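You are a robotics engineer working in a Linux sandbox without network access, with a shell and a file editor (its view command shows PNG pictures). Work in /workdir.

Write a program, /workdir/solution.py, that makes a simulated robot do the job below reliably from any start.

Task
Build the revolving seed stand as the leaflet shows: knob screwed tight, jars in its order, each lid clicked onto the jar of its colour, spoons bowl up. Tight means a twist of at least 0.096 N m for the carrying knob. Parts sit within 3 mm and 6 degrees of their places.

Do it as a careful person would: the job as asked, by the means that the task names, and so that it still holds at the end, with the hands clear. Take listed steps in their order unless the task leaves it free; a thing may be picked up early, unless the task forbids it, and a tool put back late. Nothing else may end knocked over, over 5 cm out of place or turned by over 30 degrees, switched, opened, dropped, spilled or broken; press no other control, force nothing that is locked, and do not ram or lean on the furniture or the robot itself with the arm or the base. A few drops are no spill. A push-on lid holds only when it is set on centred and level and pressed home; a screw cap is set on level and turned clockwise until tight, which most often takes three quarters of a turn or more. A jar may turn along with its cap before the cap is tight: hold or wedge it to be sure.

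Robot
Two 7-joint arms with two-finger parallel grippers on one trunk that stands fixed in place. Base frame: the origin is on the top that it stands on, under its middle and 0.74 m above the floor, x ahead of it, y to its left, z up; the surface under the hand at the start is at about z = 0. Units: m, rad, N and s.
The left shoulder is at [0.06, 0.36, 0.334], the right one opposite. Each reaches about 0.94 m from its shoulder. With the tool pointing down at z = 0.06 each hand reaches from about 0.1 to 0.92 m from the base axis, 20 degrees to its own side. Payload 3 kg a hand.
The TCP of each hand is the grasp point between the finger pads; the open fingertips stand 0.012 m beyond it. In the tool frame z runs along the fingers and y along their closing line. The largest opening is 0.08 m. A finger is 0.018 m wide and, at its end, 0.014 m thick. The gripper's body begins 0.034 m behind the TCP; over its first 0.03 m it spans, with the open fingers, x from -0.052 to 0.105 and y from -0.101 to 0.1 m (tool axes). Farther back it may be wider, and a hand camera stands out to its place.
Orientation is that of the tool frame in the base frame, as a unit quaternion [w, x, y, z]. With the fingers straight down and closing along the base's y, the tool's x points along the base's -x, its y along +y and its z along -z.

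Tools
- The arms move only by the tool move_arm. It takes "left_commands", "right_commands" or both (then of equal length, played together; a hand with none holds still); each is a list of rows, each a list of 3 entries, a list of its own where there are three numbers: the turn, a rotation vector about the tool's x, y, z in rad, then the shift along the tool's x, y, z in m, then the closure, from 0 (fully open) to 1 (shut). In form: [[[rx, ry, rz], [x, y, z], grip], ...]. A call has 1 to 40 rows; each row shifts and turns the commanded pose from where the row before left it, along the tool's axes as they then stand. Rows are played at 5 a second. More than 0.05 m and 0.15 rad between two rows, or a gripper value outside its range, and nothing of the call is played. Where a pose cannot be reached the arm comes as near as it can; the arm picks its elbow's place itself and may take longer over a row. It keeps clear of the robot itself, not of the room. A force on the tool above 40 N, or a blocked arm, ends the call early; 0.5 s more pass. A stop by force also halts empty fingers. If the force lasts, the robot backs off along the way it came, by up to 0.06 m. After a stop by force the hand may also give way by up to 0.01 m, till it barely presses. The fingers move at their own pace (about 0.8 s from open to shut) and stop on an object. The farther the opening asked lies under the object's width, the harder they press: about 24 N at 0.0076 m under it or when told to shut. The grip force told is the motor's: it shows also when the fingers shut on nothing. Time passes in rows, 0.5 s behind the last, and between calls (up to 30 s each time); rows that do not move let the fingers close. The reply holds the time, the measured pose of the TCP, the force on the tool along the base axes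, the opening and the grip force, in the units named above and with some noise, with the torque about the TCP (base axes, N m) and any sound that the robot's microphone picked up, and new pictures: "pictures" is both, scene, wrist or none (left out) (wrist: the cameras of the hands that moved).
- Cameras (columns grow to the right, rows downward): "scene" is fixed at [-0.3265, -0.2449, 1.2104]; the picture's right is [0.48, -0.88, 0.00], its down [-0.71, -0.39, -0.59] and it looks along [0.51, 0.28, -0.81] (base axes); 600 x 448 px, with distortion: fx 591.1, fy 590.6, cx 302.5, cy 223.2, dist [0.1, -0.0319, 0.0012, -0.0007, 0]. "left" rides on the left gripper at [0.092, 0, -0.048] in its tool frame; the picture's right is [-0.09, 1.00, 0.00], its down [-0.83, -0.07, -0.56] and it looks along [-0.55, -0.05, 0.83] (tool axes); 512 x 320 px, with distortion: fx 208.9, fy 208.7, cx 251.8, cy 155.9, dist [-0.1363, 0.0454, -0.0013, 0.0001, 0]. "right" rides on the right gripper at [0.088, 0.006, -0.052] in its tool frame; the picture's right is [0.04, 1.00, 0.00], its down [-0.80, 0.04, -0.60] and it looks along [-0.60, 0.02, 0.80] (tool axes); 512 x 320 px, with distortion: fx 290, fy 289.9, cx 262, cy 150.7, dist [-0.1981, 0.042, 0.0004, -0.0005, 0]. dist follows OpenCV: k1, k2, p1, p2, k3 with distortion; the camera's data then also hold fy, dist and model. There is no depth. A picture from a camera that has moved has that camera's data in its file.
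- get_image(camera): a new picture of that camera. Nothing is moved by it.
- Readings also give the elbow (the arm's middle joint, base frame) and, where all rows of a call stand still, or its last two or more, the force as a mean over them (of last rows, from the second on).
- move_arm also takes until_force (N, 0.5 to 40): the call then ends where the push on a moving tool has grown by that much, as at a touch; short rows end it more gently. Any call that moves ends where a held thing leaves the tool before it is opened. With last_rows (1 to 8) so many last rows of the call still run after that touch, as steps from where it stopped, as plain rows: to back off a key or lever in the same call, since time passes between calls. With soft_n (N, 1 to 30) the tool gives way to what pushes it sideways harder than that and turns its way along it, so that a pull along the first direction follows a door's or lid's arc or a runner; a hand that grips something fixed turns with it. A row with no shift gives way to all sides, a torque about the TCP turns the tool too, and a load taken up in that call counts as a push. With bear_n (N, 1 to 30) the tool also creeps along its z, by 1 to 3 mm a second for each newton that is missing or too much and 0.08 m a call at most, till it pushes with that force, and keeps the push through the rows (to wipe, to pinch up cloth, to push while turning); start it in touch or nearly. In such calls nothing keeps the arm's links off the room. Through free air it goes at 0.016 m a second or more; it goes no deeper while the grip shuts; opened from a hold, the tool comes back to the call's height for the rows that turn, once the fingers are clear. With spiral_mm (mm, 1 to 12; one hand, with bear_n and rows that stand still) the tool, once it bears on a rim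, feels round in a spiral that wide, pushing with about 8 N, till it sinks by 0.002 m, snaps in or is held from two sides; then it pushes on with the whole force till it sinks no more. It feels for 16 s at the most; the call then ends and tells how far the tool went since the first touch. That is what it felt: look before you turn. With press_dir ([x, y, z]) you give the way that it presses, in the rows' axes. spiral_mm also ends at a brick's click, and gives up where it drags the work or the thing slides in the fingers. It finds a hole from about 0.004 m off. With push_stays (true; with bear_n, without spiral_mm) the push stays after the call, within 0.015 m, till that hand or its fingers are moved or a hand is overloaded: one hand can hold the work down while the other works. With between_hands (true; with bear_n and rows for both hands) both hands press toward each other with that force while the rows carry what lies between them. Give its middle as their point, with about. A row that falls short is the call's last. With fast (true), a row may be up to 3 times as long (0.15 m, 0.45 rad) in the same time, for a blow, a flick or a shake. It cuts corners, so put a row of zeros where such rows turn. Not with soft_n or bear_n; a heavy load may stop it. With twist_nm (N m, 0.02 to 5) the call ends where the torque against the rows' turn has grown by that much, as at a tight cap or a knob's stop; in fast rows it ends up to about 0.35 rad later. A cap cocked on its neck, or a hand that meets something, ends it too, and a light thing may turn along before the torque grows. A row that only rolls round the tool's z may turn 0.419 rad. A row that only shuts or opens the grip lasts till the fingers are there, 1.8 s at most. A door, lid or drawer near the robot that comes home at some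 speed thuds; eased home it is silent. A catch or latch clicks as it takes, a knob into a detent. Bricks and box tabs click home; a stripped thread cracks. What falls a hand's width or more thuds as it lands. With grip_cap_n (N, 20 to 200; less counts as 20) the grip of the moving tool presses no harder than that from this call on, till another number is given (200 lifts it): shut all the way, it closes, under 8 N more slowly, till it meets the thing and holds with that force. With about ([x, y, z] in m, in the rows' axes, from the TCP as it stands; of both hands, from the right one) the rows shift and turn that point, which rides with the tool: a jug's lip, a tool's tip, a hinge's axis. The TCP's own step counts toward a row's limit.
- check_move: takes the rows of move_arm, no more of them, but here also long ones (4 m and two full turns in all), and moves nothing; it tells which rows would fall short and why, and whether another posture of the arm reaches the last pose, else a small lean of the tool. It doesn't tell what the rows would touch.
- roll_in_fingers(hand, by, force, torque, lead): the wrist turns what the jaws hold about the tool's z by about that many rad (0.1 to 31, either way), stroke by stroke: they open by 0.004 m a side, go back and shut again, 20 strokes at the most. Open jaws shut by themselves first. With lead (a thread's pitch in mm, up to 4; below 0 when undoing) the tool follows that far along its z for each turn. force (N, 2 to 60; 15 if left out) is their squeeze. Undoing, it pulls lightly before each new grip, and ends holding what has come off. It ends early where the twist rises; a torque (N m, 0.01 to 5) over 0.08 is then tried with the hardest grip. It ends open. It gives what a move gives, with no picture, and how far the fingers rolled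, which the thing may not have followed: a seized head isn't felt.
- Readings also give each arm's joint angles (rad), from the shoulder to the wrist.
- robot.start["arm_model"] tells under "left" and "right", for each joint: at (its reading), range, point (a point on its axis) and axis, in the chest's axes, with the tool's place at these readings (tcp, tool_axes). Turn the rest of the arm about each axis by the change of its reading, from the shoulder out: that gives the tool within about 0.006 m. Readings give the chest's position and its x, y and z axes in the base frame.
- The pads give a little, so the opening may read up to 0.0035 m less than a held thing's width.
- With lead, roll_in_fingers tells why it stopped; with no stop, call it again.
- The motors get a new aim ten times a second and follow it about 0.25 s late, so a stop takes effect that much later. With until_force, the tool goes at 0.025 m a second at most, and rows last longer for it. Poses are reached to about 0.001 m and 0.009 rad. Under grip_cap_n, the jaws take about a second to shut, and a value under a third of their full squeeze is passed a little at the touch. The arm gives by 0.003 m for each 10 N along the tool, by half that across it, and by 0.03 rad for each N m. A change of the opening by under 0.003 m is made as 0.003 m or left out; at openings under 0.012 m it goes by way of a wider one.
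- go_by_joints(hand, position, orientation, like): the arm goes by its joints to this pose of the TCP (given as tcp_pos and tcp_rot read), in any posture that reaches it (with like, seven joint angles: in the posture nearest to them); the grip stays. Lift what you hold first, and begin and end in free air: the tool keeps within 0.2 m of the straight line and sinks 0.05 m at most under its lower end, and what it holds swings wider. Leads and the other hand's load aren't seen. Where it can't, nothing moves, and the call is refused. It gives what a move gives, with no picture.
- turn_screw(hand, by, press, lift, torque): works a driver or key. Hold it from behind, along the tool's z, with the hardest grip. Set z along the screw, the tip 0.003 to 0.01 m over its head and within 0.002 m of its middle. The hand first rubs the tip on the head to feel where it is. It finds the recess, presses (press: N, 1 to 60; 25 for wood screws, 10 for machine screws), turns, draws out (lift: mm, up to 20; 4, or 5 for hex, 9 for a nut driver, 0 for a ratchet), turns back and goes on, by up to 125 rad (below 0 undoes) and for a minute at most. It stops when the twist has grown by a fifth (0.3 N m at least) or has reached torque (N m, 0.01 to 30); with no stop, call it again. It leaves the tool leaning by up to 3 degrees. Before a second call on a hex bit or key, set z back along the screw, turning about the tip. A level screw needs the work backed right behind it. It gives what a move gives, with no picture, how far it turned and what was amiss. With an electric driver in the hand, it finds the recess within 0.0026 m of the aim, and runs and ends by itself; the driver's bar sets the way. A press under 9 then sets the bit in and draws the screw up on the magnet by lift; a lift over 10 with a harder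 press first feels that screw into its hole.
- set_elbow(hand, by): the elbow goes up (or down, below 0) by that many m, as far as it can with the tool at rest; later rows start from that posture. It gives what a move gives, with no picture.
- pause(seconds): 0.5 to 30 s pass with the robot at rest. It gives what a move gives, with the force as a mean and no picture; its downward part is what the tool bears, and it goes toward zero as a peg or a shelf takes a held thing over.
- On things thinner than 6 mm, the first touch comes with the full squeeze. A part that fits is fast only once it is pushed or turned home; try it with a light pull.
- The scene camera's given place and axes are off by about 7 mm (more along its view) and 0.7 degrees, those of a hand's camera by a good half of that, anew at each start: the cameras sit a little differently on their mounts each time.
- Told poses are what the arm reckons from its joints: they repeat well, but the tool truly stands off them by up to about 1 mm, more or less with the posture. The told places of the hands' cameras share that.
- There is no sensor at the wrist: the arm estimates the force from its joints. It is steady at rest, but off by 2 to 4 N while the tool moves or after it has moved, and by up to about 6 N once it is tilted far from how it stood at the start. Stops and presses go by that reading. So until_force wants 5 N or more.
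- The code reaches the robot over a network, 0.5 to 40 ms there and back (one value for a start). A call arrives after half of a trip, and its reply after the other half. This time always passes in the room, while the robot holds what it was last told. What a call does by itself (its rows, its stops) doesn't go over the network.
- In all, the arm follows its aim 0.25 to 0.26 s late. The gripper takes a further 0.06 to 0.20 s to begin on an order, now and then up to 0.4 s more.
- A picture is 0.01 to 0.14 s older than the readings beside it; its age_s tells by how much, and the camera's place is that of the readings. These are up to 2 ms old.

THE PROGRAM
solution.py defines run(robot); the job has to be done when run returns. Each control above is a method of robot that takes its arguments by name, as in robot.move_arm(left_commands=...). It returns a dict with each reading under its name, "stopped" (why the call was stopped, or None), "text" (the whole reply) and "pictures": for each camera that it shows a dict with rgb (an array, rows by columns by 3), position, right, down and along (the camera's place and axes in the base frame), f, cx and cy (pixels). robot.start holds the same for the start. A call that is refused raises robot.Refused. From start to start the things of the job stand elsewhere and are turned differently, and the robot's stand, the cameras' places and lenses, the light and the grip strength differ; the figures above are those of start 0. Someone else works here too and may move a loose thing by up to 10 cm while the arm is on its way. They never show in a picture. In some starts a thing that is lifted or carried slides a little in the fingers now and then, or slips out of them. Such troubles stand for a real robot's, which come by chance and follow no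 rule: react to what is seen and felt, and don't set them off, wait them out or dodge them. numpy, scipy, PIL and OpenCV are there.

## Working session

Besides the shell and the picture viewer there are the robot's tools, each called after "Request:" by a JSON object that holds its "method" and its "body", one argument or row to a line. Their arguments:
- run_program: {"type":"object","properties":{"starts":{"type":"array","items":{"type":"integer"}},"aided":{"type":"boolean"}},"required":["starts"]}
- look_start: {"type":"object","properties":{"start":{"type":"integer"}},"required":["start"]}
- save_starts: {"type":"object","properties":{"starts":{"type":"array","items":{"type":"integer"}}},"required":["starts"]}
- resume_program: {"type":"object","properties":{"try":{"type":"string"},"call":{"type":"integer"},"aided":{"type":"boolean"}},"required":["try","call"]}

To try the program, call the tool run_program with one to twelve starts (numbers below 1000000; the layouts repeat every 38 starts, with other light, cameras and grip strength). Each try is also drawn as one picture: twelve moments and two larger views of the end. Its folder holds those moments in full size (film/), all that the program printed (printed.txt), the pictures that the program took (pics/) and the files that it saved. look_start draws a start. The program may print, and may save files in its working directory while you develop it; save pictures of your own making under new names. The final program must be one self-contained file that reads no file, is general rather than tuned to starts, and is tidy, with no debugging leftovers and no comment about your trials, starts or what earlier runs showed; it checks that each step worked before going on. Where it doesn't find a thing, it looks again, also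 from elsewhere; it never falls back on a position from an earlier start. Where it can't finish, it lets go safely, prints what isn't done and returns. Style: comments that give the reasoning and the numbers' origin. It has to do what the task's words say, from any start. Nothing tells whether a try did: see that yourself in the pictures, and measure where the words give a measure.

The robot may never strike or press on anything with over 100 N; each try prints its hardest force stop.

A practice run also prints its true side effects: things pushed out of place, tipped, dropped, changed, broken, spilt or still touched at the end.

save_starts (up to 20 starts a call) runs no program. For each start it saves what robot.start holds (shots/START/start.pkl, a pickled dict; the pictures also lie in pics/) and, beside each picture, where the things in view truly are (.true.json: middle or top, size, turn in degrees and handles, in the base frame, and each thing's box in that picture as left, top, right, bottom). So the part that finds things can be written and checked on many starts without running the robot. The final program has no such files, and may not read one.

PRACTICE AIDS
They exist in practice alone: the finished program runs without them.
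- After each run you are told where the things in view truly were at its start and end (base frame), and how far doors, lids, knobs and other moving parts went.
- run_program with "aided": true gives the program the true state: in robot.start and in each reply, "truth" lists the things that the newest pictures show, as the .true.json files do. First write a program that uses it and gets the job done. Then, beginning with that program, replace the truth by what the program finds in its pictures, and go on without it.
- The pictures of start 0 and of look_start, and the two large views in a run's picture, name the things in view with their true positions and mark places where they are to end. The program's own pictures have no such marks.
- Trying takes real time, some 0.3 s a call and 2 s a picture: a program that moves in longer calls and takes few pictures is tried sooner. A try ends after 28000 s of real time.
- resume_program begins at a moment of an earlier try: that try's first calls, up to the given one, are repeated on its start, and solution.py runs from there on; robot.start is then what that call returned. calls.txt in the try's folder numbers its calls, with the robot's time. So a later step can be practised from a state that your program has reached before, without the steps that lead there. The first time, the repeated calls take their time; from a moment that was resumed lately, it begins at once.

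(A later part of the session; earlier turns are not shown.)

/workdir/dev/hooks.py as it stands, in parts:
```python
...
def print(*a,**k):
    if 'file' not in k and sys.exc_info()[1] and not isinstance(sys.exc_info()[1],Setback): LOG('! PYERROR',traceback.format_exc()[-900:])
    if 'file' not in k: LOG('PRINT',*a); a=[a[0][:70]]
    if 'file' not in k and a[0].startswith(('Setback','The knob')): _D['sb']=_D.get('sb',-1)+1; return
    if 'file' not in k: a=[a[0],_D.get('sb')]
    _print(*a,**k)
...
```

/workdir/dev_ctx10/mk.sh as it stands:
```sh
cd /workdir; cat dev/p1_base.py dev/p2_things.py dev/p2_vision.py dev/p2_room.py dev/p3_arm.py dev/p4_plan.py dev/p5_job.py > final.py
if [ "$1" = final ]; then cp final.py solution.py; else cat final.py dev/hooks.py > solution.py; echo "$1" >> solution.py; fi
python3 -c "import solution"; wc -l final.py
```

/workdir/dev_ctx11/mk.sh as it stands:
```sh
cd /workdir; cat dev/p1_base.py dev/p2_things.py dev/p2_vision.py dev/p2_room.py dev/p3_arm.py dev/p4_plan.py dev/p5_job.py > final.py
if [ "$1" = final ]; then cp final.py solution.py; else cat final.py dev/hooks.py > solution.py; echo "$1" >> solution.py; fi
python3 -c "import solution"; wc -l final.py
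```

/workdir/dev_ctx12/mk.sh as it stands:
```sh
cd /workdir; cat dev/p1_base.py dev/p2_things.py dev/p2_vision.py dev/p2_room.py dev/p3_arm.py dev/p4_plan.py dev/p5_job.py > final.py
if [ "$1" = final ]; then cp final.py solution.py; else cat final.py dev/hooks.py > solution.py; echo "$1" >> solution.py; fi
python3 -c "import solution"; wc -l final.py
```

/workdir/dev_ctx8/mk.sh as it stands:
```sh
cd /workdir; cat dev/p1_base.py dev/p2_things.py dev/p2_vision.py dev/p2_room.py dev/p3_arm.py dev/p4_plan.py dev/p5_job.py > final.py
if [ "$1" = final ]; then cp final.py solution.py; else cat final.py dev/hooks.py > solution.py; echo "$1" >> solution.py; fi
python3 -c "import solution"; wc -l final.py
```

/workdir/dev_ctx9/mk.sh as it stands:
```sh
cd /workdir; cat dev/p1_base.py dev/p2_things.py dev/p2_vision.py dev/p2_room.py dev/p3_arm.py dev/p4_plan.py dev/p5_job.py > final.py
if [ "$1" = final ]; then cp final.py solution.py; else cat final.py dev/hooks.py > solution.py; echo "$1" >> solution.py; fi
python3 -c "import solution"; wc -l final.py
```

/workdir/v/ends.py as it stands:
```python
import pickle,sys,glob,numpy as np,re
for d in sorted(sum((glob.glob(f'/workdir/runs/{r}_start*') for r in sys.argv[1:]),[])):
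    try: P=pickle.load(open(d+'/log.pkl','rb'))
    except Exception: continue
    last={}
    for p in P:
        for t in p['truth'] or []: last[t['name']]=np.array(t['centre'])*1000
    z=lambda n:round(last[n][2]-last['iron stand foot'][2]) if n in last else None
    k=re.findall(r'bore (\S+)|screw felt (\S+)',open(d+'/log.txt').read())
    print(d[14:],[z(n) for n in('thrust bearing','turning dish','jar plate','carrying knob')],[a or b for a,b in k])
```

Request:
{"method": "run_program", "body": {
  "starts": [104,108,111,116,123,124,128,131,133,138,113,120],
  "aided": true
}}

```text
start 104: the program ran to its end; ended at 2278 s after 1986 calls; force stops 0; side effects: none; picture: runs/059_start104/film.png
truly, at the start (base frame, m): iron stand foot middle [0.319, 0.107, 0.039], turned -111.0 degrees; thrust bearing middle [0.374, -0.016, -0.002], turned -97.0 degrees; turning dish middle [0.342, 0.273, 0.002], turned 84.0 degrees; spacer sleeve middle [0.223, 0.151, 0.001], turned -109.0 degrees; jar plate middle [0.467, 0.503, 0.003], turned 164.0 degrees; green seed jar middle [0.179, -0.252, 0.024], turned 155.0 degrees; yellow seed jar middle [-0.001, 0.185, 0.024], turned 141.0 degrees; pink seed jar middle [0.2, -0.029, 0.024], turned -136.0 degrees; seed spoon middle [0.293, -0.094, 0.052], turned -131.0 degrees; seed spoon middle [0.257, -0.128, 0.052], turned -137.0 degrees; seed spoon middle [0.217, -0.146, 0.052], turned -121.0 degrees; carrying knob middle [0.43, 0.154, 0.007], turned -175.0 degrees; green jar lid middle [0.159, 0.146, -0.001], turned 50.0 degrees; yellow jar lid middle [0.084, -0.127, -0.001], turned 42.0 degrees; pink jar lid middle [0.517, 0.211, -0.001], turned -24.0 degrees; leaflet middle [0.554, -0.055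, 0.126], turned -125.0 degrees
truly, at the end (base frame, m): iron stand foot middle [0.323, 0.099, 0.039], turned -116.0 degrees; turning dish middle [0.322, 0.1, 0.028], turned 91.0 degrees; jar plate middle [0.323, 0.099, 0.062], turned -8.0 degrees; green seed jar middle [0.282, 0.083, 0.054], turned 6.0 degrees; yellow seed jar middle [0.356, 0.073, 0.054], turned -174.0 degrees; pink seed jar middle [0.328, 0.142, 0.054], turned 48.0 degrees; seed spoon middle [0.374, 0.12, 0.074], turned 31.0 degrees; seed spoon middle [0.316, 0.046, 0.074], turned 97.0 degrees; seed spoon middle [0.28, 0.132, 0.074], turned 137.0 degrees; carrying knob middle [0.323, 0.099, 0.102], turned 24.0 degrees; green jar lid middle [0.282, 0.083, 0.084], turned -41.0 degrees; yellow jar lid middle [0.356, 0.073, 0.084], turned 79.0 degrees; pink jar lid middle [0.328, 0.142, 0.084], turned 25.0 degrees; steel canister lid middle [0.275, -0.512, 0.093], turned 125.0 degrees; steel canister middle [0.275, -0.513, 0.046], turned 125.0 degrees
The stand is built. 1

start 108: the program ran to its end; ended at 1917 s after 2046 calls; force stops 0; side effects: none; picture: runs/059_start108/film.png
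truly, at the start (base frame, m): iron stand foot middle [0.365, 0.084, 0.039], turned -107.0 degrees; thrust bearing middle [0.067, -0.09, -0.002], turned -172.0 degrees; turning dish middle [0.295, 0.423, 0.002], turned -106.0 degrees; spacer sleeve middle [0.215, 0.149, 0.001], turned 178.0 degrees; jar plate middle [0.475, 0.209, 0.003], turned 147.0 degrees; green seed jar middle [0.469, 0.044, 0.024], turned -25.0 degrees; yellow seed jar middle [0.259, -0.286, 0.024], turned 143.0 degrees; pink seed jar middle [0.282, 0.185, 0.024], turned 27.0 degrees; seed spoon middle [0.266, -0.038, 0.052], turned -117.0 degrees; seed spoon middle [0.241, -0.083, 0.052], turned -145.0 degrees; seed spoon middle [0.222, -0.128, 0.052], turned -117.0 degrees; carrying knob middle [0.112, 0.086, 0.007], turned 84.0 degrees; green jar lid middle [0.335, -0.167, -0.001], turned -134.0 degrees; yellow jar lid middle [-0.047, -0.082, -0.001], turned -127.0 degrees; pink jar lid middle [0.18, 0.191, -0.001], turned 28.0 degrees; leaflet middle [0.576, -0.066, 0.126], turned -121.0 degrees
truly, at the end (base frame, m): iron stand foot middle [0.363, 0.083, 0.039], turned -111.0 degrees; turning dish middle [0.363, 0.083, 0.028], turned -26.0 degrees; jar plate middle [0.363, 0.083, 0.062], turned 114.0 degrees; green seed jar middle [0.396, 0.058, 0.054], turned -17.0 degrees; yellow seed jar middle [0.368, 0.126, 0.054], turned -143.0 degrees; pink seed jar middle [0.324, 0.066, 0.054], turned -108.0 degrees; seed spoon middle [0.412, 0.105, 0.074], turned 31.0 degrees; seed spoon middle [0.357, 0.029, 0.074], turned 90.0 degrees; seed spoon middle [0.319, 0.114, 0.074], turned 140.0 degrees; carrying knob middle [0.363, 0.083, 0.102], turned -11.0 degrees; green jar lid middle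 [0.396, 0.058, 0.083], turned -178.0 degrees; yellow jar lid middle [0.368, 0.126, 0.083], turned 36.0 degrees; pink jar lid middle [0.324, 0.066, 0.083], turned -10.0 degrees; steel canister lid middle [0.339, -0.519, 0.093], turned 162.0 degrees; steel canister middle [0.338, -0.52, 0.046], turned 162.0 degrees
The stand is built. 1

start 111: the program ran to its end; ended at 1783 s after 2254 calls; force stops 0; side effects: none; picture: runs/059_start111/film.png
truly, at the start (base frame, m): iron stand foot middle [0.33, -0.024, 0.046], turned -44.0 degrees; thrust bearing middle [0.265, 0.167, 0.005], turned 165.0 degrees; turning dish middle [0.467, 0.144, 0.009], turned -96.0 degrees; spacer sleeve middle [0.201, 0.12, 0.008], turned -72.0 degrees; jar plate middle [0.41, 0.37, 0.01], turned 94.0 degrees; green seed jar middle [0.235, -0.341, 0.031], turned 71.0 degrees; yellow seed jar middle [0.134, -0.238, 0.031], turned -133.0 degrees; pink seed jar middle [0.468, -0.007, 0.031], turned -69.0 degrees; seed spoon middle [0.451, -0.169, 0.059], turned -103.0 degrees; seed spoon middle [0.44, -0.217, 0.059], turned -103.0 degrees; seed spoon middle [0.429, -0.266, 0.059], turned -103.0 degrees; carrying knob middle [0.124, 0.241, 0.014], turned 40.0 degrees; green jar lid middle [0.332, -0.232, 0.006], turned -173.0 degrees; yellow jar lid middle [0.077, 0.142, 0.006], turned -15.0 degrees; pink jar lid middle [0.039, -0.236, 0.006], turned 3.0 degrees; leaflet middle [0.63, -0.086, 0.133], turned -104.0 degrees
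truly, at the end (base frame, m): turning dish middle [0.33, -0.025, 0.035], turned -131.0 degrees; jar plate middle [0.33, -0.025, 0.069], turned 45.0 degrees; green seed jar middle [0.319, -0.066, 0.061], turned -2.0 degrees; yellow seed jar middle [0.371, -0.014, 0.061], turned 176.0 degrees; pink seed jar middle [0.3, 0.005, 0.061], turned 59.0 degrees; seed spoon middle [0.278, -0.039, 0.081], turned -165.0 degrees; seed spoon middle [0.369, -0.063, 0.081], turned -48.0 degrees; seed spoon middle [0.344, 0.027, 0.081], turned -101.0 degrees; carrying knob middle [0.33, -0.025, 0.109], turned 100.0 degrees; green jar lid middle [0.319, -0.066, 0.09], turned 77.0 degrees; yellow jar lid middle [0.371, -0.014, 0.09], turned -15.0 degrees; pink jar lid middle [0.3, 0.005, 0.09], turned 19.0 degrees; steel canister lid middle [0.564, -0.554, 0.1], turned -180.0 degrees
The stand is built. 1

start 116: the program ran to its end; ended at 1763 s after 1906 calls; force stops 0; side effects: none; picture: runs/059_start116/film.png
truly, at the start (base frame, m): iron stand foot middle [0.322, 0.093, 0.038], turned -16.0 degrees; thrust bearing middle [0.181, -0.228, -0.002], turned -15.0 degrees; turning dish middle [0.499, 0.251, 0.002], turned -23.0 degrees; spacer sleeve middle [0.18, 0.151, 0.0], turned -77.0 degrees; jar plate middle [0.624, 0.414, 0.003], turned -126.0 degrees; green seed jar middle [0.076, -0.115, 0.024], turned -155.0 degrees; yellow seed jar middle [0.074, -0.19, 0.024], turned 82.0 degrees; pink seed jar middle [0.172, -0.041, 0.024], turned 97.0 degrees; seed spoon middle [0.413, -0.044, 0.052], turned -127.0 degrees; seed spoon middle [0.383, -0.084, 0.052], turned -127.0 degrees; seed spoon middle [0.353, -0.124, 0.052], turned -127.0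 degrees; carrying knob middle [0.15, 0.044, 0.007], turned -24.0 degrees; green jar lid middle [0.423, 0.467, -0.001], turned 108.0 degrees; yellow jar lid middle [0.245, 0.275, -0.001], turned -91.0 degrees; pink jar lid middle [0.231, -0.102, -0.001], turned 18.0 degrees; leaflet middle [0.59, -0.056, 0.125], turned -125.0 degrees
truly, at the end (base frame, m): iron stand foot middle [0.319, 0.092, 0.038], turned -16.0 degrees; turning dish middle [0.319, 0.092, 0.028], turned -54.0 degrees; jar plate middle [0.319, 0.092, 0.062], turned 171.0 degrees; green seed jar middle [0.312, 0.05, 0.054], turned 125.0 degrees; yellow seed jar middle [0.359, 0.107, 0.054], turned 58.0 degrees; pink seed jar middle [0.287, 0.119, 0.054], turned -168.0 degrees; seed spoon middle [0.269, 0.073, 0.074], turned -144.0 degrees; seed spoon middle [0.361, 0.058, 0.074], turned 155.0 degrees; seed spoon middle [0.327, 0.146, 0.074], turned -110.0 degrees; carrying knob middle [0.319, 0.092, 0.102], turned 26.0 degrees; green jar lid middle [0.312, 0.05, 0.083], turned 30.0 degrees; yellow jar lid middle [0.359, 0.107, 0.083], turned 131.0 degrees; pink jar lid middle [0.287, 0.119, 0.083], turned 30.0 degrees; steel canister lid middle [0.343, -0.49, 0.093], turned 98.0 degrees; steel canister middle [0.342, -0.49, 0.046], turned 98.0 degrees
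The stand is built. 1

start 123: the program ran to its end; ended at 2123 s after 2216 calls; force stops 3, the hardest at 63 N; side effects: none; picture: runs/059_start123/film.png
truly, at the start (base frame, m): iron stand foot middle [0.343, -0.115, 0.043], turned -100.0 degrees; turning dish middle [0.362, 0.38, 0.007], turned -113.0 degrees; spacer sleeve middle [0.301, -0.363, 0.005], turned -58.0 degrees; jar plate middle [0.322, 0.071, 0.008], turned 77.0 degrees; green seed jar middle [0.183, -0.091, 0.029], turned 75.0 degrees; yellow seed jar middle [0.217, -0.223, 0.029], turned -104.0 degrees; pink seed jar middle [0.397, -0.463, 0.029], turned -111.0 degrees; seed spoon middle [0.434, -0.277, 0.057], turned -92.0 degrees; seed spoon middle [0.433, -0.323, 0.056], turned -49.0 degrees; seed spoon middle [0.431, -0.377, 0.057], turned -92.0 degrees; carrying knob middle [0.328, -0.22, 0.012], turned -12.0 degrees; green jar lid middle [0.487, 0.092, 0.004], turned 142.0 degrees; yellow jar lid middle [0.458, -0.145, 0.004], turned -74.0 degrees; pink jar lid middle [0.24, -0.124, 0.004], turned 51.0 degrees; leaflet middle [0.63, -0.101, 0.13], turned -97.0 degrees; steel canister lid middle [0.589, -0.618, 0.098], turned 158.0 degrees
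truly, at the end (base frame, m): iron stand foot middle [0.345, -0.02, 0.043], turned -97.0 degrees; turning dish middle [0.346, -0.02, 0.033], turned 128.0 degrees; jar plate middle [0.346, -0.02, 0.067], turned 90.0 degrees; green seed jar middle [0.367, 0.017, 0.059], turned 140.0 degrees; yellow seed jar middle [0.303, -0.021, 0.059], turned 54.0 degrees; pink seed jar middle [0.367, -0.057, 0.059], turned 169.0 degrees; seed spoon middle [0.318, 0.027, 0.079], turned 117.0 degrees; seed spoon middle [0.4, -0.02, 0.079], turned -178.0 degrees; seed spoon middle [0.319, -0.068, 0.079], turned -133.0 degrees; carrying knob middle [0.345, -0.02, 0.107], turned -108.0 degrees; green jar lid middle [0.367, 0.017, 0.088], turned -155.0 degrees; yellow jar lid middle [0.303, -0.021, 0.088], turned 143.0 degrees; pink jar lid middle [0.367, -0.057, 0.088], turned -23.0 degrees; steel canister lid middle [0.589, -0.618, 0.098], turned 158.0 degrees
The stand is built. 2

start 124: the program ran to its end; ended at 1686 s after 1698 calls; force stops 0; side effects: none; picture: runs/059_start124/film.png
truly, at the start (base frame, m): iron stand foot middle [0.409, 0.069, 0.043], turned 179.0 degrees; thrust bearing middle [0.314, 0.127, 0.003], turned 18.0 degrees; turning dish middle [0.237, 0.429, 0.007], turned -86.0 degrees; spacer sleeve middle [0.113, 0.045, 0.005], turned -96.0 degrees; jar plate middle [0.483, 0.254, 0.008], turned 42.0 degrees; green seed jar middle [0.15, -0.166, 0.029], turned 92.0 degrees; yellow seed jar middle [0.281, -0.172, 0.029], turned 126.0 degrees; pink seed jar middle [0.323, -0.022, 0.029], turned 145.0 degrees; seed spoon middle [0.486, -0.094, 0.057], turned -104.0 degrees; seed spoon middle [0.474, -0.142, 0.057], turned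 -104.0 degrees; seed spoon middle [0.461, -0.19, 0.057], turned -113.0 degrees; carrying knob middle [0.385, -0.088, 0.012], turned -103.0 degrees; green jar lid middle [0.143, 0.171, 0.004], turned -171.0 degrees; yellow jar lid middle [0.227, -0.342, 0.004], turned 37.0 degrees; pink jar lid middle [0.6, 0.322, 0.004], turned 55.0 degrees; steel canister lid middle [0.625, -0.452, 0.098], turned -170.0 degrees
truly, at the end (base frame, m): turning dish middle [0.408, 0.158, 0.033], turned 52.0 degrees; jar plate middle [0.408, 0.158, 0.067], turned 35.0 degrees; green seed jar middle [0.452, 0.162, 0.059], turned 115.0 degrees; yellow seed jar middle [0.384, 0.193, 0.059], turned -139.0 degrees; pink seed jar middle [0.391, 0.119, 0.059], turned 51.0 degrees; seed spoon middle [0.44, 0.114, 0.079], turned -54.0 degrees; seed spoon middle [0.354, 0.153, 0.079], turned -173.0 degrees; seed spoon middle [0.431, 0.207, 0.079], turned -110.0 degrees; carrying knob middle [0.408, 0.158, 0.107], turned -53.0 degrees; green jar lid middle [0.452, 0.162, 0.088], turned -163.0 degrees; yellow jar lid middle [0.384, 0.193, 0.088], turned 147.0 degrees; pink jar lid middle [0.391, 0.119, 0.088], turned -111.0 degrees
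The stand is built. 1

start 128: the program ran to its end; ended at 2031 s after 2131 calls; force stops 1, the hardest at 40 N; side effects: none; picture: runs/059_start128/film.png
truly, at the start (base frame, m): iron stand foot middle [0.313, 0.12, 0.036], turned -61.0 degrees; thrust bearing middle [0.444, 0.056, -0.004], turned 135.0 degrees; turning dish middle [0.114, 0.533, 0.0], turned -91.0 degrees; spacer sleeve middle [0.224, 0.301, -0.002], turned -82.0 degrees; jar plate middle [0.39, 0.334, 0.001], turned 109.0 degrees; green seed jar middle [0.338, -0.135, 0.022], turned -126.0 degrees; pink seed jar middle [0.33, -0.052, 0.022], turned 45.0 degrees; seed spoon middle [0.46, -0.024, 0.05], turned -81.0 degrees; seed spoon middle [0.468, -0.073, 0.05], turned -81.0 degrees; seed spoon middle [0.476, -0.123, 0.05], turned -81.0 degrees; carrying knob middle [0.215, 0.375, 0.005], turned 23.0 degrees; yellow jar lid middle [0.461, 0.464, -0.003], turned 48.0 degrees; pink jar lid middle [0.382, -0.256, -0.003], turned -41.0 degrees; leaflet middle [0.637, 0.131, 0.123], turned -95.0 degrees; spoon block middle [0.466, -0.073, 0.007], turned -81.0 degrees
truly, at the end (base frame, m): iron stand foot middle [0.313, 0.121, 0.036], turned -61.0 degrees; turning dish middle [0.312, 0.121, 0.026], turned -108.0 degrees; jar plate middle [0.312, 0.121, 0.06], turned 48.0 degrees; green seed jar middle [0.303, 0.08, 0.052], turned 147.0 degrees; yellow seed jar middle [0.353, 0.134, 0.052], turned 98.0 degrees; pink seed jar middle [0.281, 0.15, 0.052], turned 162.0 degrees; seed spoon middle [0.262, 0.104, 0.072], turned -147.0 degrees; seed spoon middle [0.353, 0.085, 0.072], turned -28.0 degrees; seed spoon middle [0.322, 0.174, 0.072], turned 90.0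 degrees; carrying knob middle [0.313, 0.121, 0.1], turned 114.0 degrees; green jar lid middle [0.303, 0.08, 0.081], turned 143.0 degrees; yellow jar lid middle [0.353, 0.134, 0.081], turned 29.0 degrees; pink jar lid middle [0.281, 0.15, 0.081], turned 96.0 degrees
The stand is built. 4

start 131: the program ran to its end; ended at 1618 s after 1538 calls; force stops 0; side effects: none; picture: runs/059_start131/film.png
truly, at the start (base frame, m): iron stand foot middle [0.362, 0.136, 0.042], turned -68.0 degrees; thrust bearing middle [0.201, 0.071, 0.001], turned 142.0 degrees; turning dish middle [0.157, 0.501, 0.005], turned -90.0 degrees; spacer sleeve middle [0.451, 0.22, 0.004], turned 106.0 degrees; jar plate middle [0.356, 0.355, 0.006], turned 54.0 degrees; green seed jar middle [0.254, 0.152, 0.027], turned -126.0 degrees; yellow seed jar middle [0.526, -0.064, 0.027], turned -3.0 degrees; seed spoon middle [0.456, -0.021, 0.055], turned -99.0 degrees; seed spoon middle [0.448, -0.07, 0.055], turned -95.0 degrees; seed spoon middle [0.438, -0.121, 0.055], turned -122.0 degrees; carrying knob middle [0.504, 0.235, 0.01], turned -29.0 degrees; green jar lid middle [0.326, -0.254, 0.002], turned 91.0 degrees; yellow jar lid middle [0.511, 0.093, 0.002], turned 150.0 degrees; pink jar lid middle [0.244, 0.259, 0.002], turned -53.0 degrees; steel canister lid middle [0.747, -0.322, 0.096], turned 177.0 degrees; leaflet middle [0.665, 0.162, 0.129], turned -84.0 degrees
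truly, at the end (base frame, m): turning dish middle [0.36, 0.135, 0.031], turned -79.0 degrees; jar plate middle [0.359, 0.135, 0.065], turned 53.0 degrees; green seed jar middle [0.398, 0.152, 0.057], turned -99.0 degrees; yellow seed jar middle [0.326, 0.161, 0.057], turned 155.0 degrees; pink seed jar middle [0.355, 0.093, 0.057], turned -36.0 degrees; seed spoon middle [0.403, 0.103, 0.077], turned -26.0 degrees; seed spoon middle [0.31, 0.114, 0.077], turned -175.0 degrees; seed spoon middle [0.365, 0.189, 0.077], turned 81.0 degrees; carrying knob middle [0.359, 0.135, 0.105], turned -78.0 degrees; green jar lid middle [0.398, 0.152, 0.087], turned -170.0 degrees; yellow jar lid middle [0.326, 0.161, 0.087], turned -105.0 degrees; pink jar lid middle [0.355, 0.093, 0.087], turned -158.0 degrees
The stand is built. 0

start 133: the program ran to its end; ended at 1699 s after 1618 calls; force stops 0; side effects: none; picture: runs/059_start133/film.png
truly, at the start (base frame, m): iron stand foot middle [0.35, 0.12, 0.044], turned -110.0 degrees; thrust bearing middle [0.276, -0.092, 0.004], turned 15.0 degrees; turning dish middle [0.315, 0.335, 0.008], turned 98.0 degrees; spacer sleeve middle [0.247, 0.142, 0.006], turned 67.0 degrees; jar plate middle [0.242, 0.578, 0.009], turned 105.0 degrees; green seed jar middle [0.341, -0.113, 0.03], turned -66.0 degrees; yellow seed jar middle [0.231, 0.068, 0.03], turned -118.0 degrees; pink seed jar middle [0.253, -0.219, 0.03], turned -123.0 degrees; seed spoon middle [0.478, -0.011, 0.058], turned -85.0 degrees; seed spoon middle [0.483, -0.06, 0.058], turned -85.0 degrees; seed spoon middle [0.487, -0.11, 0.058], turned -82.0 degrees; carrying knob middle [0.559, 0.412, 0.013], turned -157.0 degrees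; green jar lid middle [0.324, -0.047, 0.005], turned 77.0 degrees; yellow jar lid middle [0.433, 0.05, 0.005], turned 84.0 degrees; pink jar lid middle [0.479, -0.234, 0.005], turned -68.0 degrees; leaflet middle [0.665, 0.061, 0.131], turned -102.0 degrees
truly, at the end (base frame, m): iron stand foot middle [0.349, 0.12, 0.044], turned -110.0 degrees; turning dish middle [0.35, 0.12, 0.034], turned 141.0 degrees; jar plate middle [0.35, 0.12, 0.068], turned 50.0 degrees; green seed jar middle [0.343, 0.078, 0.06], turned -150.0 degrees; yellow seed jar middle [0.389, 0.135, 0.06], turned 23.0 degrees; pink seed jar middle [0.317, 0.147, 0.06], turned 102.0 degrees; seed spoon middle [0.359, 0.173, 0.08], turned 89.0 degrees; seed spoon middle [0.39, 0.085, 0.08], turned -55.0 degrees; seed spoon middle [0.298, 0.102, 0.08], turned -178.0 degrees; carrying knob middle [0.349, 0.12, 0.108], turned 172.0 degrees; green jar lid middle [0.343, 0.078, 0.089], turned 61.0 degrees; yellow jar lid middle [0.389, 0.135, 0.089], turned 75.0 degrees; pink jar lid middle [0.317, 0.147, 0.089], turned 125.0 degrees
The stand is built. 1

start 138: the program ran to its end; ended at 1599 s after 1792 calls; force stops 0; side effects: none; picture: runs/059_start138/film.png
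truly, at the start (base frame, m): iron stand foot middle [0.405, 0.089, 0.045], turned -105.0 degrees; thrust bearing middle [0.302, 0.393, 0.005], turned -79.0 degrees; turning dish middle [0.538, 0.479, 0.009], turned 78.0 degrees; spacer sleeve middle [0.327, 0.284, 0.007], turned 128.0 degrees; jar plate middle [0.48, 0.235, 0.01], turned -127.0 degrees; green seed jar middle [0.229, 0.042, 0.031], turned -96.0 degrees; yellow seed jar middle [0.212, 0.172, 0.031], turned 104.0 degrees; pink seed jar middle [0.241, -0.297, 0.031], turned 21.0 degrees; seed spoon middle [0.396, -0.141, 0.059], turned -128.0 degrees; seed spoon middle [0.365, -0.18, 0.059], turned -128.0 degrees; seed spoon middle [0.334, -0.219, 0.059], turned -128.0 degrees; carrying knob middle [0.283, 0.156, 0.014], turned 108.0 degrees; green jar lid middle [0.306, -0.032, 0.006], turned -11.0 degrees; pink jar lid middle [0.265, -0.134, 0.006], turned 115.0 degrees; leaflet middle [0.666, 0.028, 0.132], turned -110.0 degrees; spoon block middle [0.364, -0.178, 0.016], turned -128.0 degrees
truly, at the end (base frame, m): iron stand foot middle [0.405, 0.088, 0.045], turned -105.0 degrees; turning dish middle [0.405, 0.088, 0.035], turned -158.0 degrees; jar plate middle [0.405, 0.088, 0.069], turned -173.0 degrees; green seed jar middle [0.41, 0.046, 0.061], turned -149.0 degrees; yellow seed jar middle [0.438, 0.114, 0.061], turned 140.0 degrees; pink seed jar middle [0.365, 0.104, 0.061], turned 133.0 degrees; seed spoon middle [0.397, 0.141, 0.081], turned 108.0 degrees; seed spoon middle [0.455, 0.067, 0.081], turned 168.0 degrees; seed spoon middle [0.363, 0.055, 0.081], turned -157.0 degrees; carrying knob middle [0.405, 0.088, 0.109], turned 41.0 degrees; green jar lid middle [0.41,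 0.046, 0.09], turned 25.0 degrees; yellow jar lid middle [0.438, 0.114, 0.09], turned -107.0 degrees; pink jar lid middle [0.365, 0.104, 0.09], turned 174.0 degrees; steel canister lid middle [0.583, -0.474, 0.1], turned 165.0 degrees
The stand is built. 0

start 113: the program ran to its end; ended at 1542 s after 1534 calls; force stops 0; side effects: none; picture: runs/059_start113/film.png
truly, at the start (base frame, m): iron stand foot middle [0.486, 0.129, 0.04], turned -102.0 degrees; thrust bearing middle [0.509, 0.246, -0.001], turned -95.0 degrees; turning dish middle [0.239, 0.536, 0.003], turned -112.0 degrees; spacer sleeve middle [0.303, 0.243, 0.002], turned -71.0 degrees; jar plate middle [0.429, 0.372, 0.004], turned 63.0 degrees; green seed jar middle [0.325, 0.178, 0.025], turned -103.0 degrees; yellow seed jar middle [0.127, 0.015, 0.025], turned -92.0 degrees; pink seed jar middle [0.377, -0.017, 0.025], turned 31.0 degrees; seed spoon middle [0.467, -0.05, 0.053], turned -103.0 degrees; seed spoon middle [0.455, -0.099, 0.053], turned -96.0 degrees; seed spoon middle [0.444, -0.148, 0.053], turned -103.0 degrees; carrying knob middle [0.565, 0.478, 0.008], turned 48.0 degrees; green jar lid middle [0.381, -0.21, 0.0], turned 56.0 degrees; yellow jar lid middle [0.206, 0.086, 0.0], turned -53.0 degrees; pink jar lid middle [0.276, 0.354, 0.0], turned -8.0 degrees; leaflet middle [0.675, 0.134, 0.127], turned -99.0 degrees
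truly, at the end (base frame, m): iron stand foot middle [0.435, 0.105, 0.04], turned -117.0 degrees; turning dish middle [0.435, 0.105, 0.029], turned 123.0 degrees; jar plate middle [0.435, 0.105, 0.063], turned 34.0 degrees; green seed jar middle [0.477, 0.107, 0.055], turned -80.0 degrees; yellow seed jar middle [0.412, 0.14, 0.055], turned -15.0 degrees; pink seed jar middle [0.416, 0.067, 0.055], turned -27.0 degrees; seed spoon middle [0.466, 0.06, 0.075], turned -60.0 degrees; seed spoon middle [0.459, 0.154, 0.075], turned 46.0 degrees; seed spoon middle [0.381, 0.102, 0.075], turned -175.0 degrees; carrying knob middle [0.435, 0.105, 0.103], turned 27.0 degrees; green jar lid middle [0.477, 0.107, 0.084], turned 147.0 degrees; yellow jar lid middle [0.412, 0.14, 0.084], turned 11.0 degrees; pink jar lid middle [0.416, 0.067, 0.084], turned -128.0 degrees
The stand is built. 1

start 120: the program ran to its end; ended at 1591 s after 1511 calls; force stops 0; side effects: none; picture: runs/059_start120/film.png
truly, at the start (base frame, m): iron stand foot middle [0.364, 0.038, 0.041], turned -76.0 degrees; thrust bearing middle [0.425, -0.067, 0.001], turned -101.0 degrees; turning dish middle [0.282, 0.47, 0.005], turned -79.0 degrees; spacer sleeve middle [0.252, 0.097, 0.003], turned -175.0 degrees; jar plate middle [0.369, 0.236, 0.006], turned -17.0 degrees; green seed jar middle [0.081, -0.093, 0.027], turned -81.0 degrees; yellow seed jar middle [0.131, 0.109, 0.027], turned -143.0 degrees; pink seed jar middle [0.29, -0.209, 0.027], turned 47.0 degrees; seed spoon middle [0.393, -0.134, 0.055], turned -79.0 degrees; seed spoon middle [0.403, -0.183, 0.055], turned -79.0 degrees; seed spoon middle [0.412, -0.232, 0.055], turned -97.0 degrees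; carrying knob middle [0.264, -0.022, 0.01], turned -20.0 degrees; green jar lid middle [0.481, -0.19, 0.002], turned 67.0 degrees; yellow jar lid middle [0.28, -0.289, 0.002], turned -141.0 degrees; pink jar lid middle [0.469, 0.02, 0.002], turned -121.0 degrees; steel canister lid middle [0.76, -0.357, 0.096], turned 135.0 degrees
truly, at the end (base frame, m): turning dish middle [0.364, 0.037, 0.031], turned 8.0 degrees; jar plate middle [0.364, 0.037, 0.065], turned -13.0 degrees; yellow seed jar middle [0.374, 0.078, 0.057], turned -97.0 degrees; pink seed jar middle [0.323, 0.024, 0.057], turned -112.0 degrees; seed spoon middle [0.325, 0.073, 0.077], turned 151.0 degrees; seed spoon middle [0.352, -0.015, 0.077], turned -117.0 degrees; seed spoon middle [0.416, 0.053, 0.077], turned 2.0 degrees; carrying knob middle [0.364, 0.037, 0.105], turned 152.0 degrees; green jar lid middle [0.395, 0.007, 0.086], turned -162.0 degrees; yellow jar lid middle [0.374, 0.078, 0.086], turned 2.0 degrees; pink jar lid middle [0.323, 0.024, 0.086], turned 129.0 degrees
The stand is built. 1
```

```bash
cd /workdir; grep -h "leant\|PYERROR" runs/059*/log.txt | head -5; grep "PRINT Setback" runs/059*/log.txt | sed 's/runs.059_//; s/.log.txt//' | cut -c1-130; python3 - <<'E'
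import glob,numpy as np
A=[]
for f in glob.glob('runs/059*/log.txt'):
    for l in open(f):
        if '. WR' in l: A.append([int(f.split('start')[1].split('/')[0]),int(l.split()[0])]+[float(x) for x in l.split('WR')[1].split()])
A=np.array(A); np.set_printoptions(precision=2,suppress=True)
print(len(A),'roll dev pct 50/90/99/max',np.percentile(A[:,3],[50,90,99,100]))
print(A[np.argsort(A[:,4])[:3]])
E
python3 v/ends.py 059 | cut -c1-150; grep -h "its limit" runs/059_start12[38]/log.txt | cut -c1-230; grep "===" runs/059_start123/log.txt | cut -c1-130 | head -20
```

```text
start104: 253  343.7 PRINT Setback: the dish isn't where it was.
start108: 206  206.8 PRINT Setback: the bearing slipped out of the fingers.
start111: 560  506.2 PRINT Setback: the fingers didn't meet the knob.
start113: 232  278.6 PRINT Setback: the fingers missed the dish.
start116: 760  682.0 PRINT Setback: the left arm finds no clear way.
start120: 228  298.6 PRINT Setback: the bearing slipped out of the fingers.
start123: 547  535.7 PRINT Setback: the left arm finds no clear way.
start123: 890  753.0 PRINT Setback: the yellow jar slipped out of the fingers.
start124: 466  496.2 PRINT Setback: the left arm stopped in row 2 (left hand): the held thing left the tool.
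start128:  68   72.5 PRINT Setback: the table isn't where it was seen.
start128:1019  996.4 PRINT Setback: the pink jar slipped out of the fingers.
start128:1964 1761.4 PRINT Setback: the spoon 2 has left its place.
start128:2044 1886.1 PRINT Setback: the spoon 2 has left its place.
start133: 113  137.6 PRINT Setback: the fingers missed the bearing.
2656 roll dev pct 50/90/99/max [0.21 0.44 1.39 2.21]
[[ 128.    197.      0.72    1.26   66.      0.48]
 [ 128.    196.      0.72    1.27   66.      0.48]
 [ 123.   1220.     -0.78    1.4    70.      0.19]]
059_start104 [-25, -11, 23, 63] ['0.24', '0.6']
059_start108 [-25, -11, 23, 63] ['0.16', '0.0']
059_start111 [-25, -11, 23, 63] ['0.17', '0.0']
059_start113 [-25, -11, 23, 63] ['0.20', '0.2']
059_start116 [-24, -10, 24, 64] ['0.21', '0.0']
059_start120 [-24, -10, 24, 64] ['0.24', '0.0']
059_start123 [-24, -10, 24, 64] ['0.24', '0.0']
059_start124 [-24, -10, 24, 64] ['0.18', '0.2']
059_start128 [-24, -10, 24, 64] ['0.17', '0.1']
059_start131 [-25, -11, 23, 63] ['0.20', '0.2']
059_start133 [-24, -10, 24, 64] ['0.18', '0.2']
059_start138 [-24, -10, 24, 64] ['0.16', '0.1']
 409  399.2    . l 5  [ 345.6 -111.2   28.7] F [-2.  1.  0.] M 0.01 w 35.6 37.8 stopped in row 5 (left hand): the force on the tool passed its limit at 63 N (the readings are from after the stop); the commanded pose is now the mea
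 421  416.4    . l 5  [ 346.3 -110.1   28.4] F [-0.  4.  0.] M -0.03 w 35.6 38.2 stopped in row 5 (left hand): the force on the tool passed its limit at 53 N (the readings are from after the stop); the commanded pose is now the me
 425  422.0    . l 5  [ 345.7 -109.7   28.5] F [-2.  0.  1.] M -0.03 w 35.6 38.1 stopped in row 3 (left hand): the force on the tool passed its limit at 47 N (the readings are from after the stop); the commanded pose is now the me
 964  943.8   . r 26 {'until_force': 7} [290.9 -96.1   3. ] F [-1.  1.  1.] M -0.11 w 19.8 0.1 stopped in row 19 (right hand): the force on the tool passed its limit at 40 N (the readings are from after the stop); the commanded po
  81  120.9  > take === pink lid left [ 239.5 -124.    15.9    0.3    0.4] -> [435.  207.   15.9   0.3   0.4] seat=False
 123  177.0  > take === yellow lid left [ 458.3 -144.9   13.5    0.3    0. ] -> [474.   12.   13.5   0.5   0. ] seat=False
 246  234.7  > take === bearing left [ 66.6 -75.7  15.9  -0.3   0.4] -> [345.  210.   15.9  -0.3   0.4] seat=False
 344  303.1  > take === bearing left [345.6 209.7  16.5   0.8   0.7] -> [ 343.5 -115.5   32.8    1.     0.7] seat=True
 459  451.4  > take === dish left [364.1 381.9  19.9  -0.3   0.7] -> [ 346.8 -107.9   46.4   -2.1    0.7] seat=True
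 540  521.4  > take === sleeve left [ 299.9 -363.1   15.    -0.     0. ] -> [ 347.1 -107.7   59.5    0.5    0. ] seat=True
 614  580.5  > take === sleeve left [ 300.1 -363.5   15.    -0.5    0. ] -> [ 345.3 -109.7   59.5    0.5    0. ] seat=True
 689  666.5  > take === plate left [322.2  70.2  19.5  -0.8   0.4] -> [ 347.6 -107.7   79.    -0.5    0.4] seat=True
 874  713.5  > take === yellow jar left [ 216.  -223.6   57.     0.     0.4] -> [300.  114.   57.   -0.3   0.4] seat=False
 956  842.6  > carry_stand === STAND foot left [ 345.9 -109.9   93.4    0.8    0. ] -> [345.9 -19.9  93.4   0.8   0. ]
1133  943.0  > take === knob right [ 339.1 -195.1   15.9    1.2    0.4] -> [ 342.  -207.    15.9   -0.5    0.4] seat=False
1201 1015.1  > take === knob left [ 350.5 -190.    16.5    1.     0.6] -> [ 345.  -210.    48.3   -2.1   -0.8] seat=False
1262 1096.1  > take === knob left [ 348.  -205.8   48.    -0.5    0. ] -> [346.  -20.7 127.8   0.8   0. ] seat=True
1480 1377.2  > take === green jar left [181.5 -90.7  57.   -0.3   0.4] -> [366.5  17.2  86.3   0.9   0.4] seat=True
1528 1441.1  > take === pink jar right [ 395.3 -469.2   57.     0.5    0.4] -> [367.4 -57.1  86.3  -0.9   0.4] seat=True
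1681 1504.9  > take === yellow jar left [ 274.6 -268.7   21.    -0.6    0.6] -> [330.  186.   52.6  -2.4  -0.8] seat=False
1763 1583.9  > take === yellow jar left [337.5 191.8  57.   -0.3   0.4] -> [302.7 -19.   86.3  -3.    0.4] seat=True
1823 1656.2  > take === green lid right [487.9  91.   13.5  -0.3   0. ] -> [367.6  16.6  96.5   0.9   0. ] seat=True
1890 1717.9  > take === pink lid left [435.4 206.1  15.9   0.3   0.4] -> [367.3 -57.   98.9  -1.    0.4] seat=True
1940 1779.5  > take === yellow lid right [475.1  10.9  15.9  -0.5   0.4] -> [302.4 -19.9  98.9   3.    0.4] seat=True
```

```bash
cd /workdir && awk '$1>=1800' runs/059_start128/log.txt | grep -v "^ *[0-9]* *[0-9.]* *\. \|check" | grep -i "spoon\|PRINT" | cut -c1-170 | head -40
```

```text
1816 1596.7   < see_on_seat True 0.44 spoon 1[324.9 172.8  29.9]t0.2 err[ 0.1 -0.3 -0.1]T0
1844 1618.8  > take === spoon 2 right [467.9 -73.9  79.6   1.6   0. ] -> [352.6  82.  100.8   2.4   0. ] seat=True
1850 1629.1   < see_part 0.62 spoon 2[468.2 -70.6   8. ]t1.7 err[ 0.2  1.2 -0. ]T2
1867 1648.9    < see_load 0.61 [ 0.61  0.04 71.61] [-0. -0. -1.] spoon 2[353.2  81.6 150. ]t0.1 err[-0.9  0.6 -0. ]T1
1883 1668.8   < see_on_seat True 0.5 spoon 2[351.9  82.7  30.7]t0.3 err[-0.1 -1.1  0.7]T0
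1908 1682.5  > take === spoon 3 right [460.3 -24.3  79.4   1.6   0. ] -> [260.1 104.  100.8   0.3   0. ] seat=True
1916 1693.8   < see_part 0.72 spoon 3[461.  -24.7   8. ]t0.5 err[-0.2 -0.3 -0. ]T0
1931 1713.5    < see_load 0.58 [ 0.32 -0.   71.2 ] [-0.01  0.   -1.  ] spoon 3[259.4 103.7 150.6]t0.5 err[-0.2 -0.   0.6]T0
1949 1734.8   < see_on_seat True 0.52 spoon 3[260.8 105.1  30.3]t0.7 err[0.1 0.6 0.3]T0
1964 1761.4   < see_on_seat True 0.55 spoon 1[327.6 173.5  31.1]t0.9 err[0.9 0.1 1.1]T0
1964 1761.4   < see_on_seat True 0.5 spoon 2[351.7  83.2  32.4]t0.8 err[-1.   0.3  2.4]T0
1964 1761.4   ! inspect the spoon 2 has left its place score 0.5 spoon 2[351.7  83.2  32.4]t0.8 err[-1.   0.3  2.4]T0
1964 1761.4 PRINT Setback: the spoon 2 has left its place.
1999 1806.0  < see_on_seat True 0.45 spoon 2[353.7  83.   29.8]t1.1 err[ 0.7  0.1 -0.2]T0
2003 1833.1  > take === spoon 2 right [352.3  83.4 101.2  -0.8   0. ] -> [351.5  83.4 100.8  -0.8   0. ] seat=True
2011 1843.8   < see_part 0.51 spoon 2[352.8  83.4  31.5]t1.3 err[-0.2  0.7  1.5]T0
2029 1857.8   < see_on_seat True 0.54 spoon 2[352.2  84.4  30.5]t0.7 err[-0.8 -0.2  0.5]T0
2044 1886.1   < see_on_seat True 0.52 spoon 1[327.  174.1  31. ]t1.0 err[1.3 0.6 1. ]T0
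2044 1886.1   < see_on_seat True 0.47 spoon 2[351.5  83.6  56.8]t0.3 err[-1.3 -0.4 26.8]T0
2044 1886.1   ! inspect the spoon 2 has left its place score 0.47 spoon 2[351.5  83.6  56.8]t0.3 err[-1.3 -0.4 26.8]T0
2044 1886.1 PRINT Setback: the spoon 2 has left its place.
2079 1928.1  < see_on_seat True 0.52 spoon 2[354.1  85.1  29.1]t1.1 err[ 0.4  0.5 -0.9]T0
2085 1956.7  > take === spoon 2 right [353.5  84.8 100.3  -0.7   0. ] -> [352.5  84.5 100.8  -0.7   0. ] seat=True
2093 1967.5   < see_part 0.5 spoon 2[354.3  83.9  30.8]t1.5 err[-0.  -0.1  0.8]T0
2113 1982.9   < see_on_seat True 0.56 spoon 2[352.7  85.5  31. ]t0.8 err[-0.2 -0.2  1. ]T0
2128 2012.3   < see_on_seat True 0.53 spoon 1[324.9 174.8  30.7]t1.9 err[1.2 0.8 0.6]T3
2128 2012.3   < see_on_seat True 0.45 spoon 2[351.6  85.3  55.7]t1.8 err[-0.  -0.6 25.7]T0
2128 2012.3   < see_on_seat True 0.63 spoon 3[262.1 102.8  30.5]t1.5 err[-0.5  0.   0.5]T0
2131 2030.6 PRINT The stand is built.
```

View /workdir/runs/059_start128/film.png

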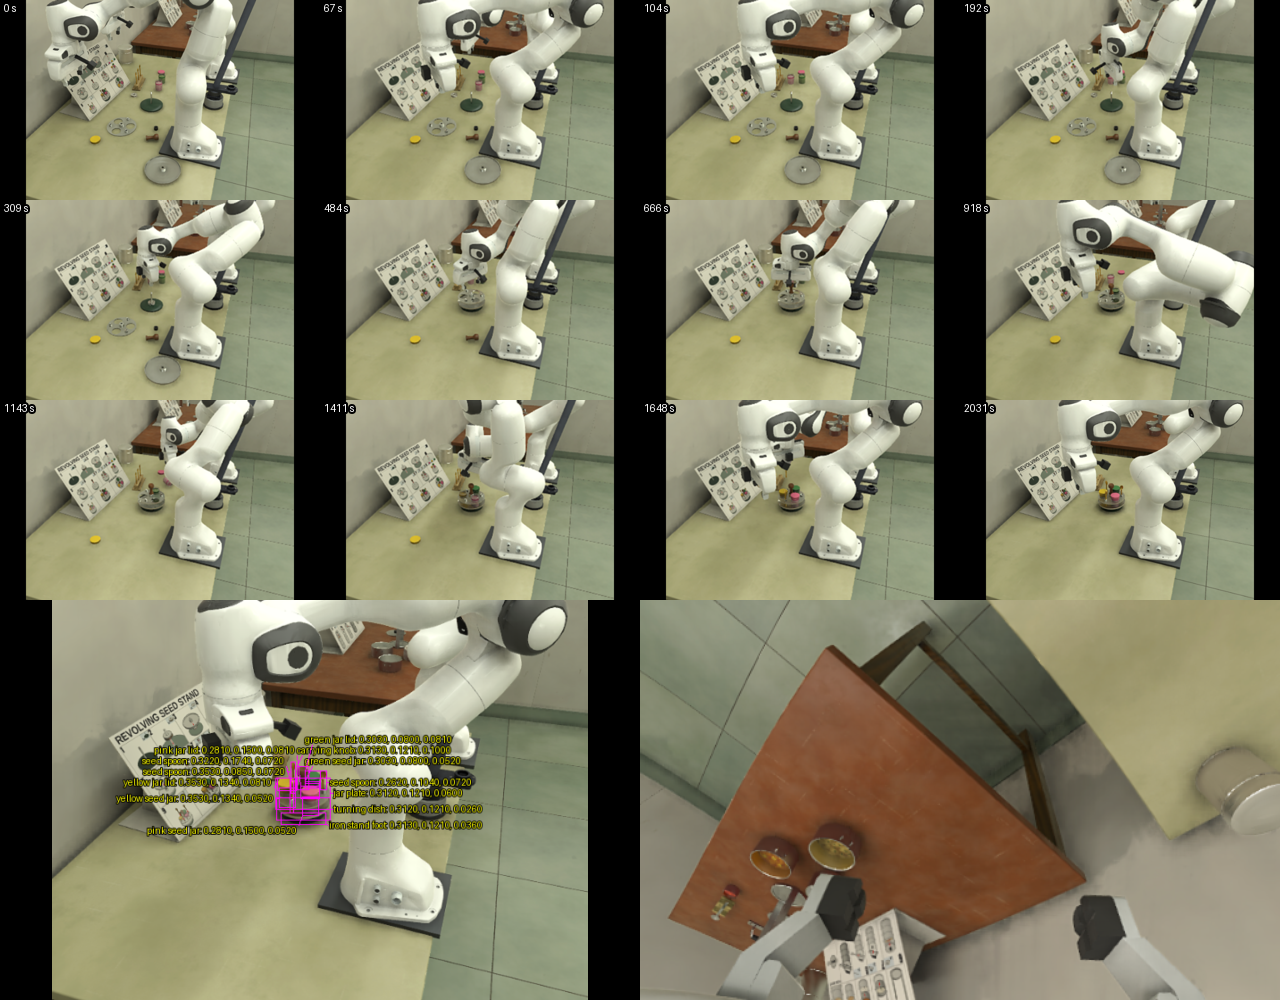

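```bash
cd /workdir && sh dev/mk.sh final && cmp final.py solution.py && awk 'length>120' solution.py; grep -n -i "truth\|debug\|LOG(\|open(\|pickle\|earlier run\|start [0-9]" solution.py | head; python3 -m pyflakes solution.py 2>&1 | head -5; python3 -c "import solution; print('ok')"; sed -n 1,30p solution.py
```

```text
2155 final.py
411:        red, green, blue = cv2.split(np.log(self.rgb + 10))
python3.13: No module named pyflakes
ok
"""Build the revolving seed stand with two arms and their hand cameras.

Lengths are in mm and angles in rad; they are converted to metres only where the robot is
called. A hand pose is (x, y, z, yaw, lean): with yaw and lean 0 the fingers point down and the
camera is on the robot's side, and a positive lean swings the camera up, about the closing line.
"""
import itertools
import re
from contextlib import contextmanager, suppress
from copy import copy
from dataclasses import dataclass, field, replace
from functools import cached_property

import cv2
import numpy as np
from scipy.ndimage import gaussian_filter1d
from scipy.spatial.transform import Rotation

UP = np.array([0.0, 0.0, 1.0])


class Setback(Exception):
    """A step did not work out; the caller looks again and retries."""


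class NoWay(Setback):
    """A pose can't be reached; nothing has moved."""


def heading(angle):
```

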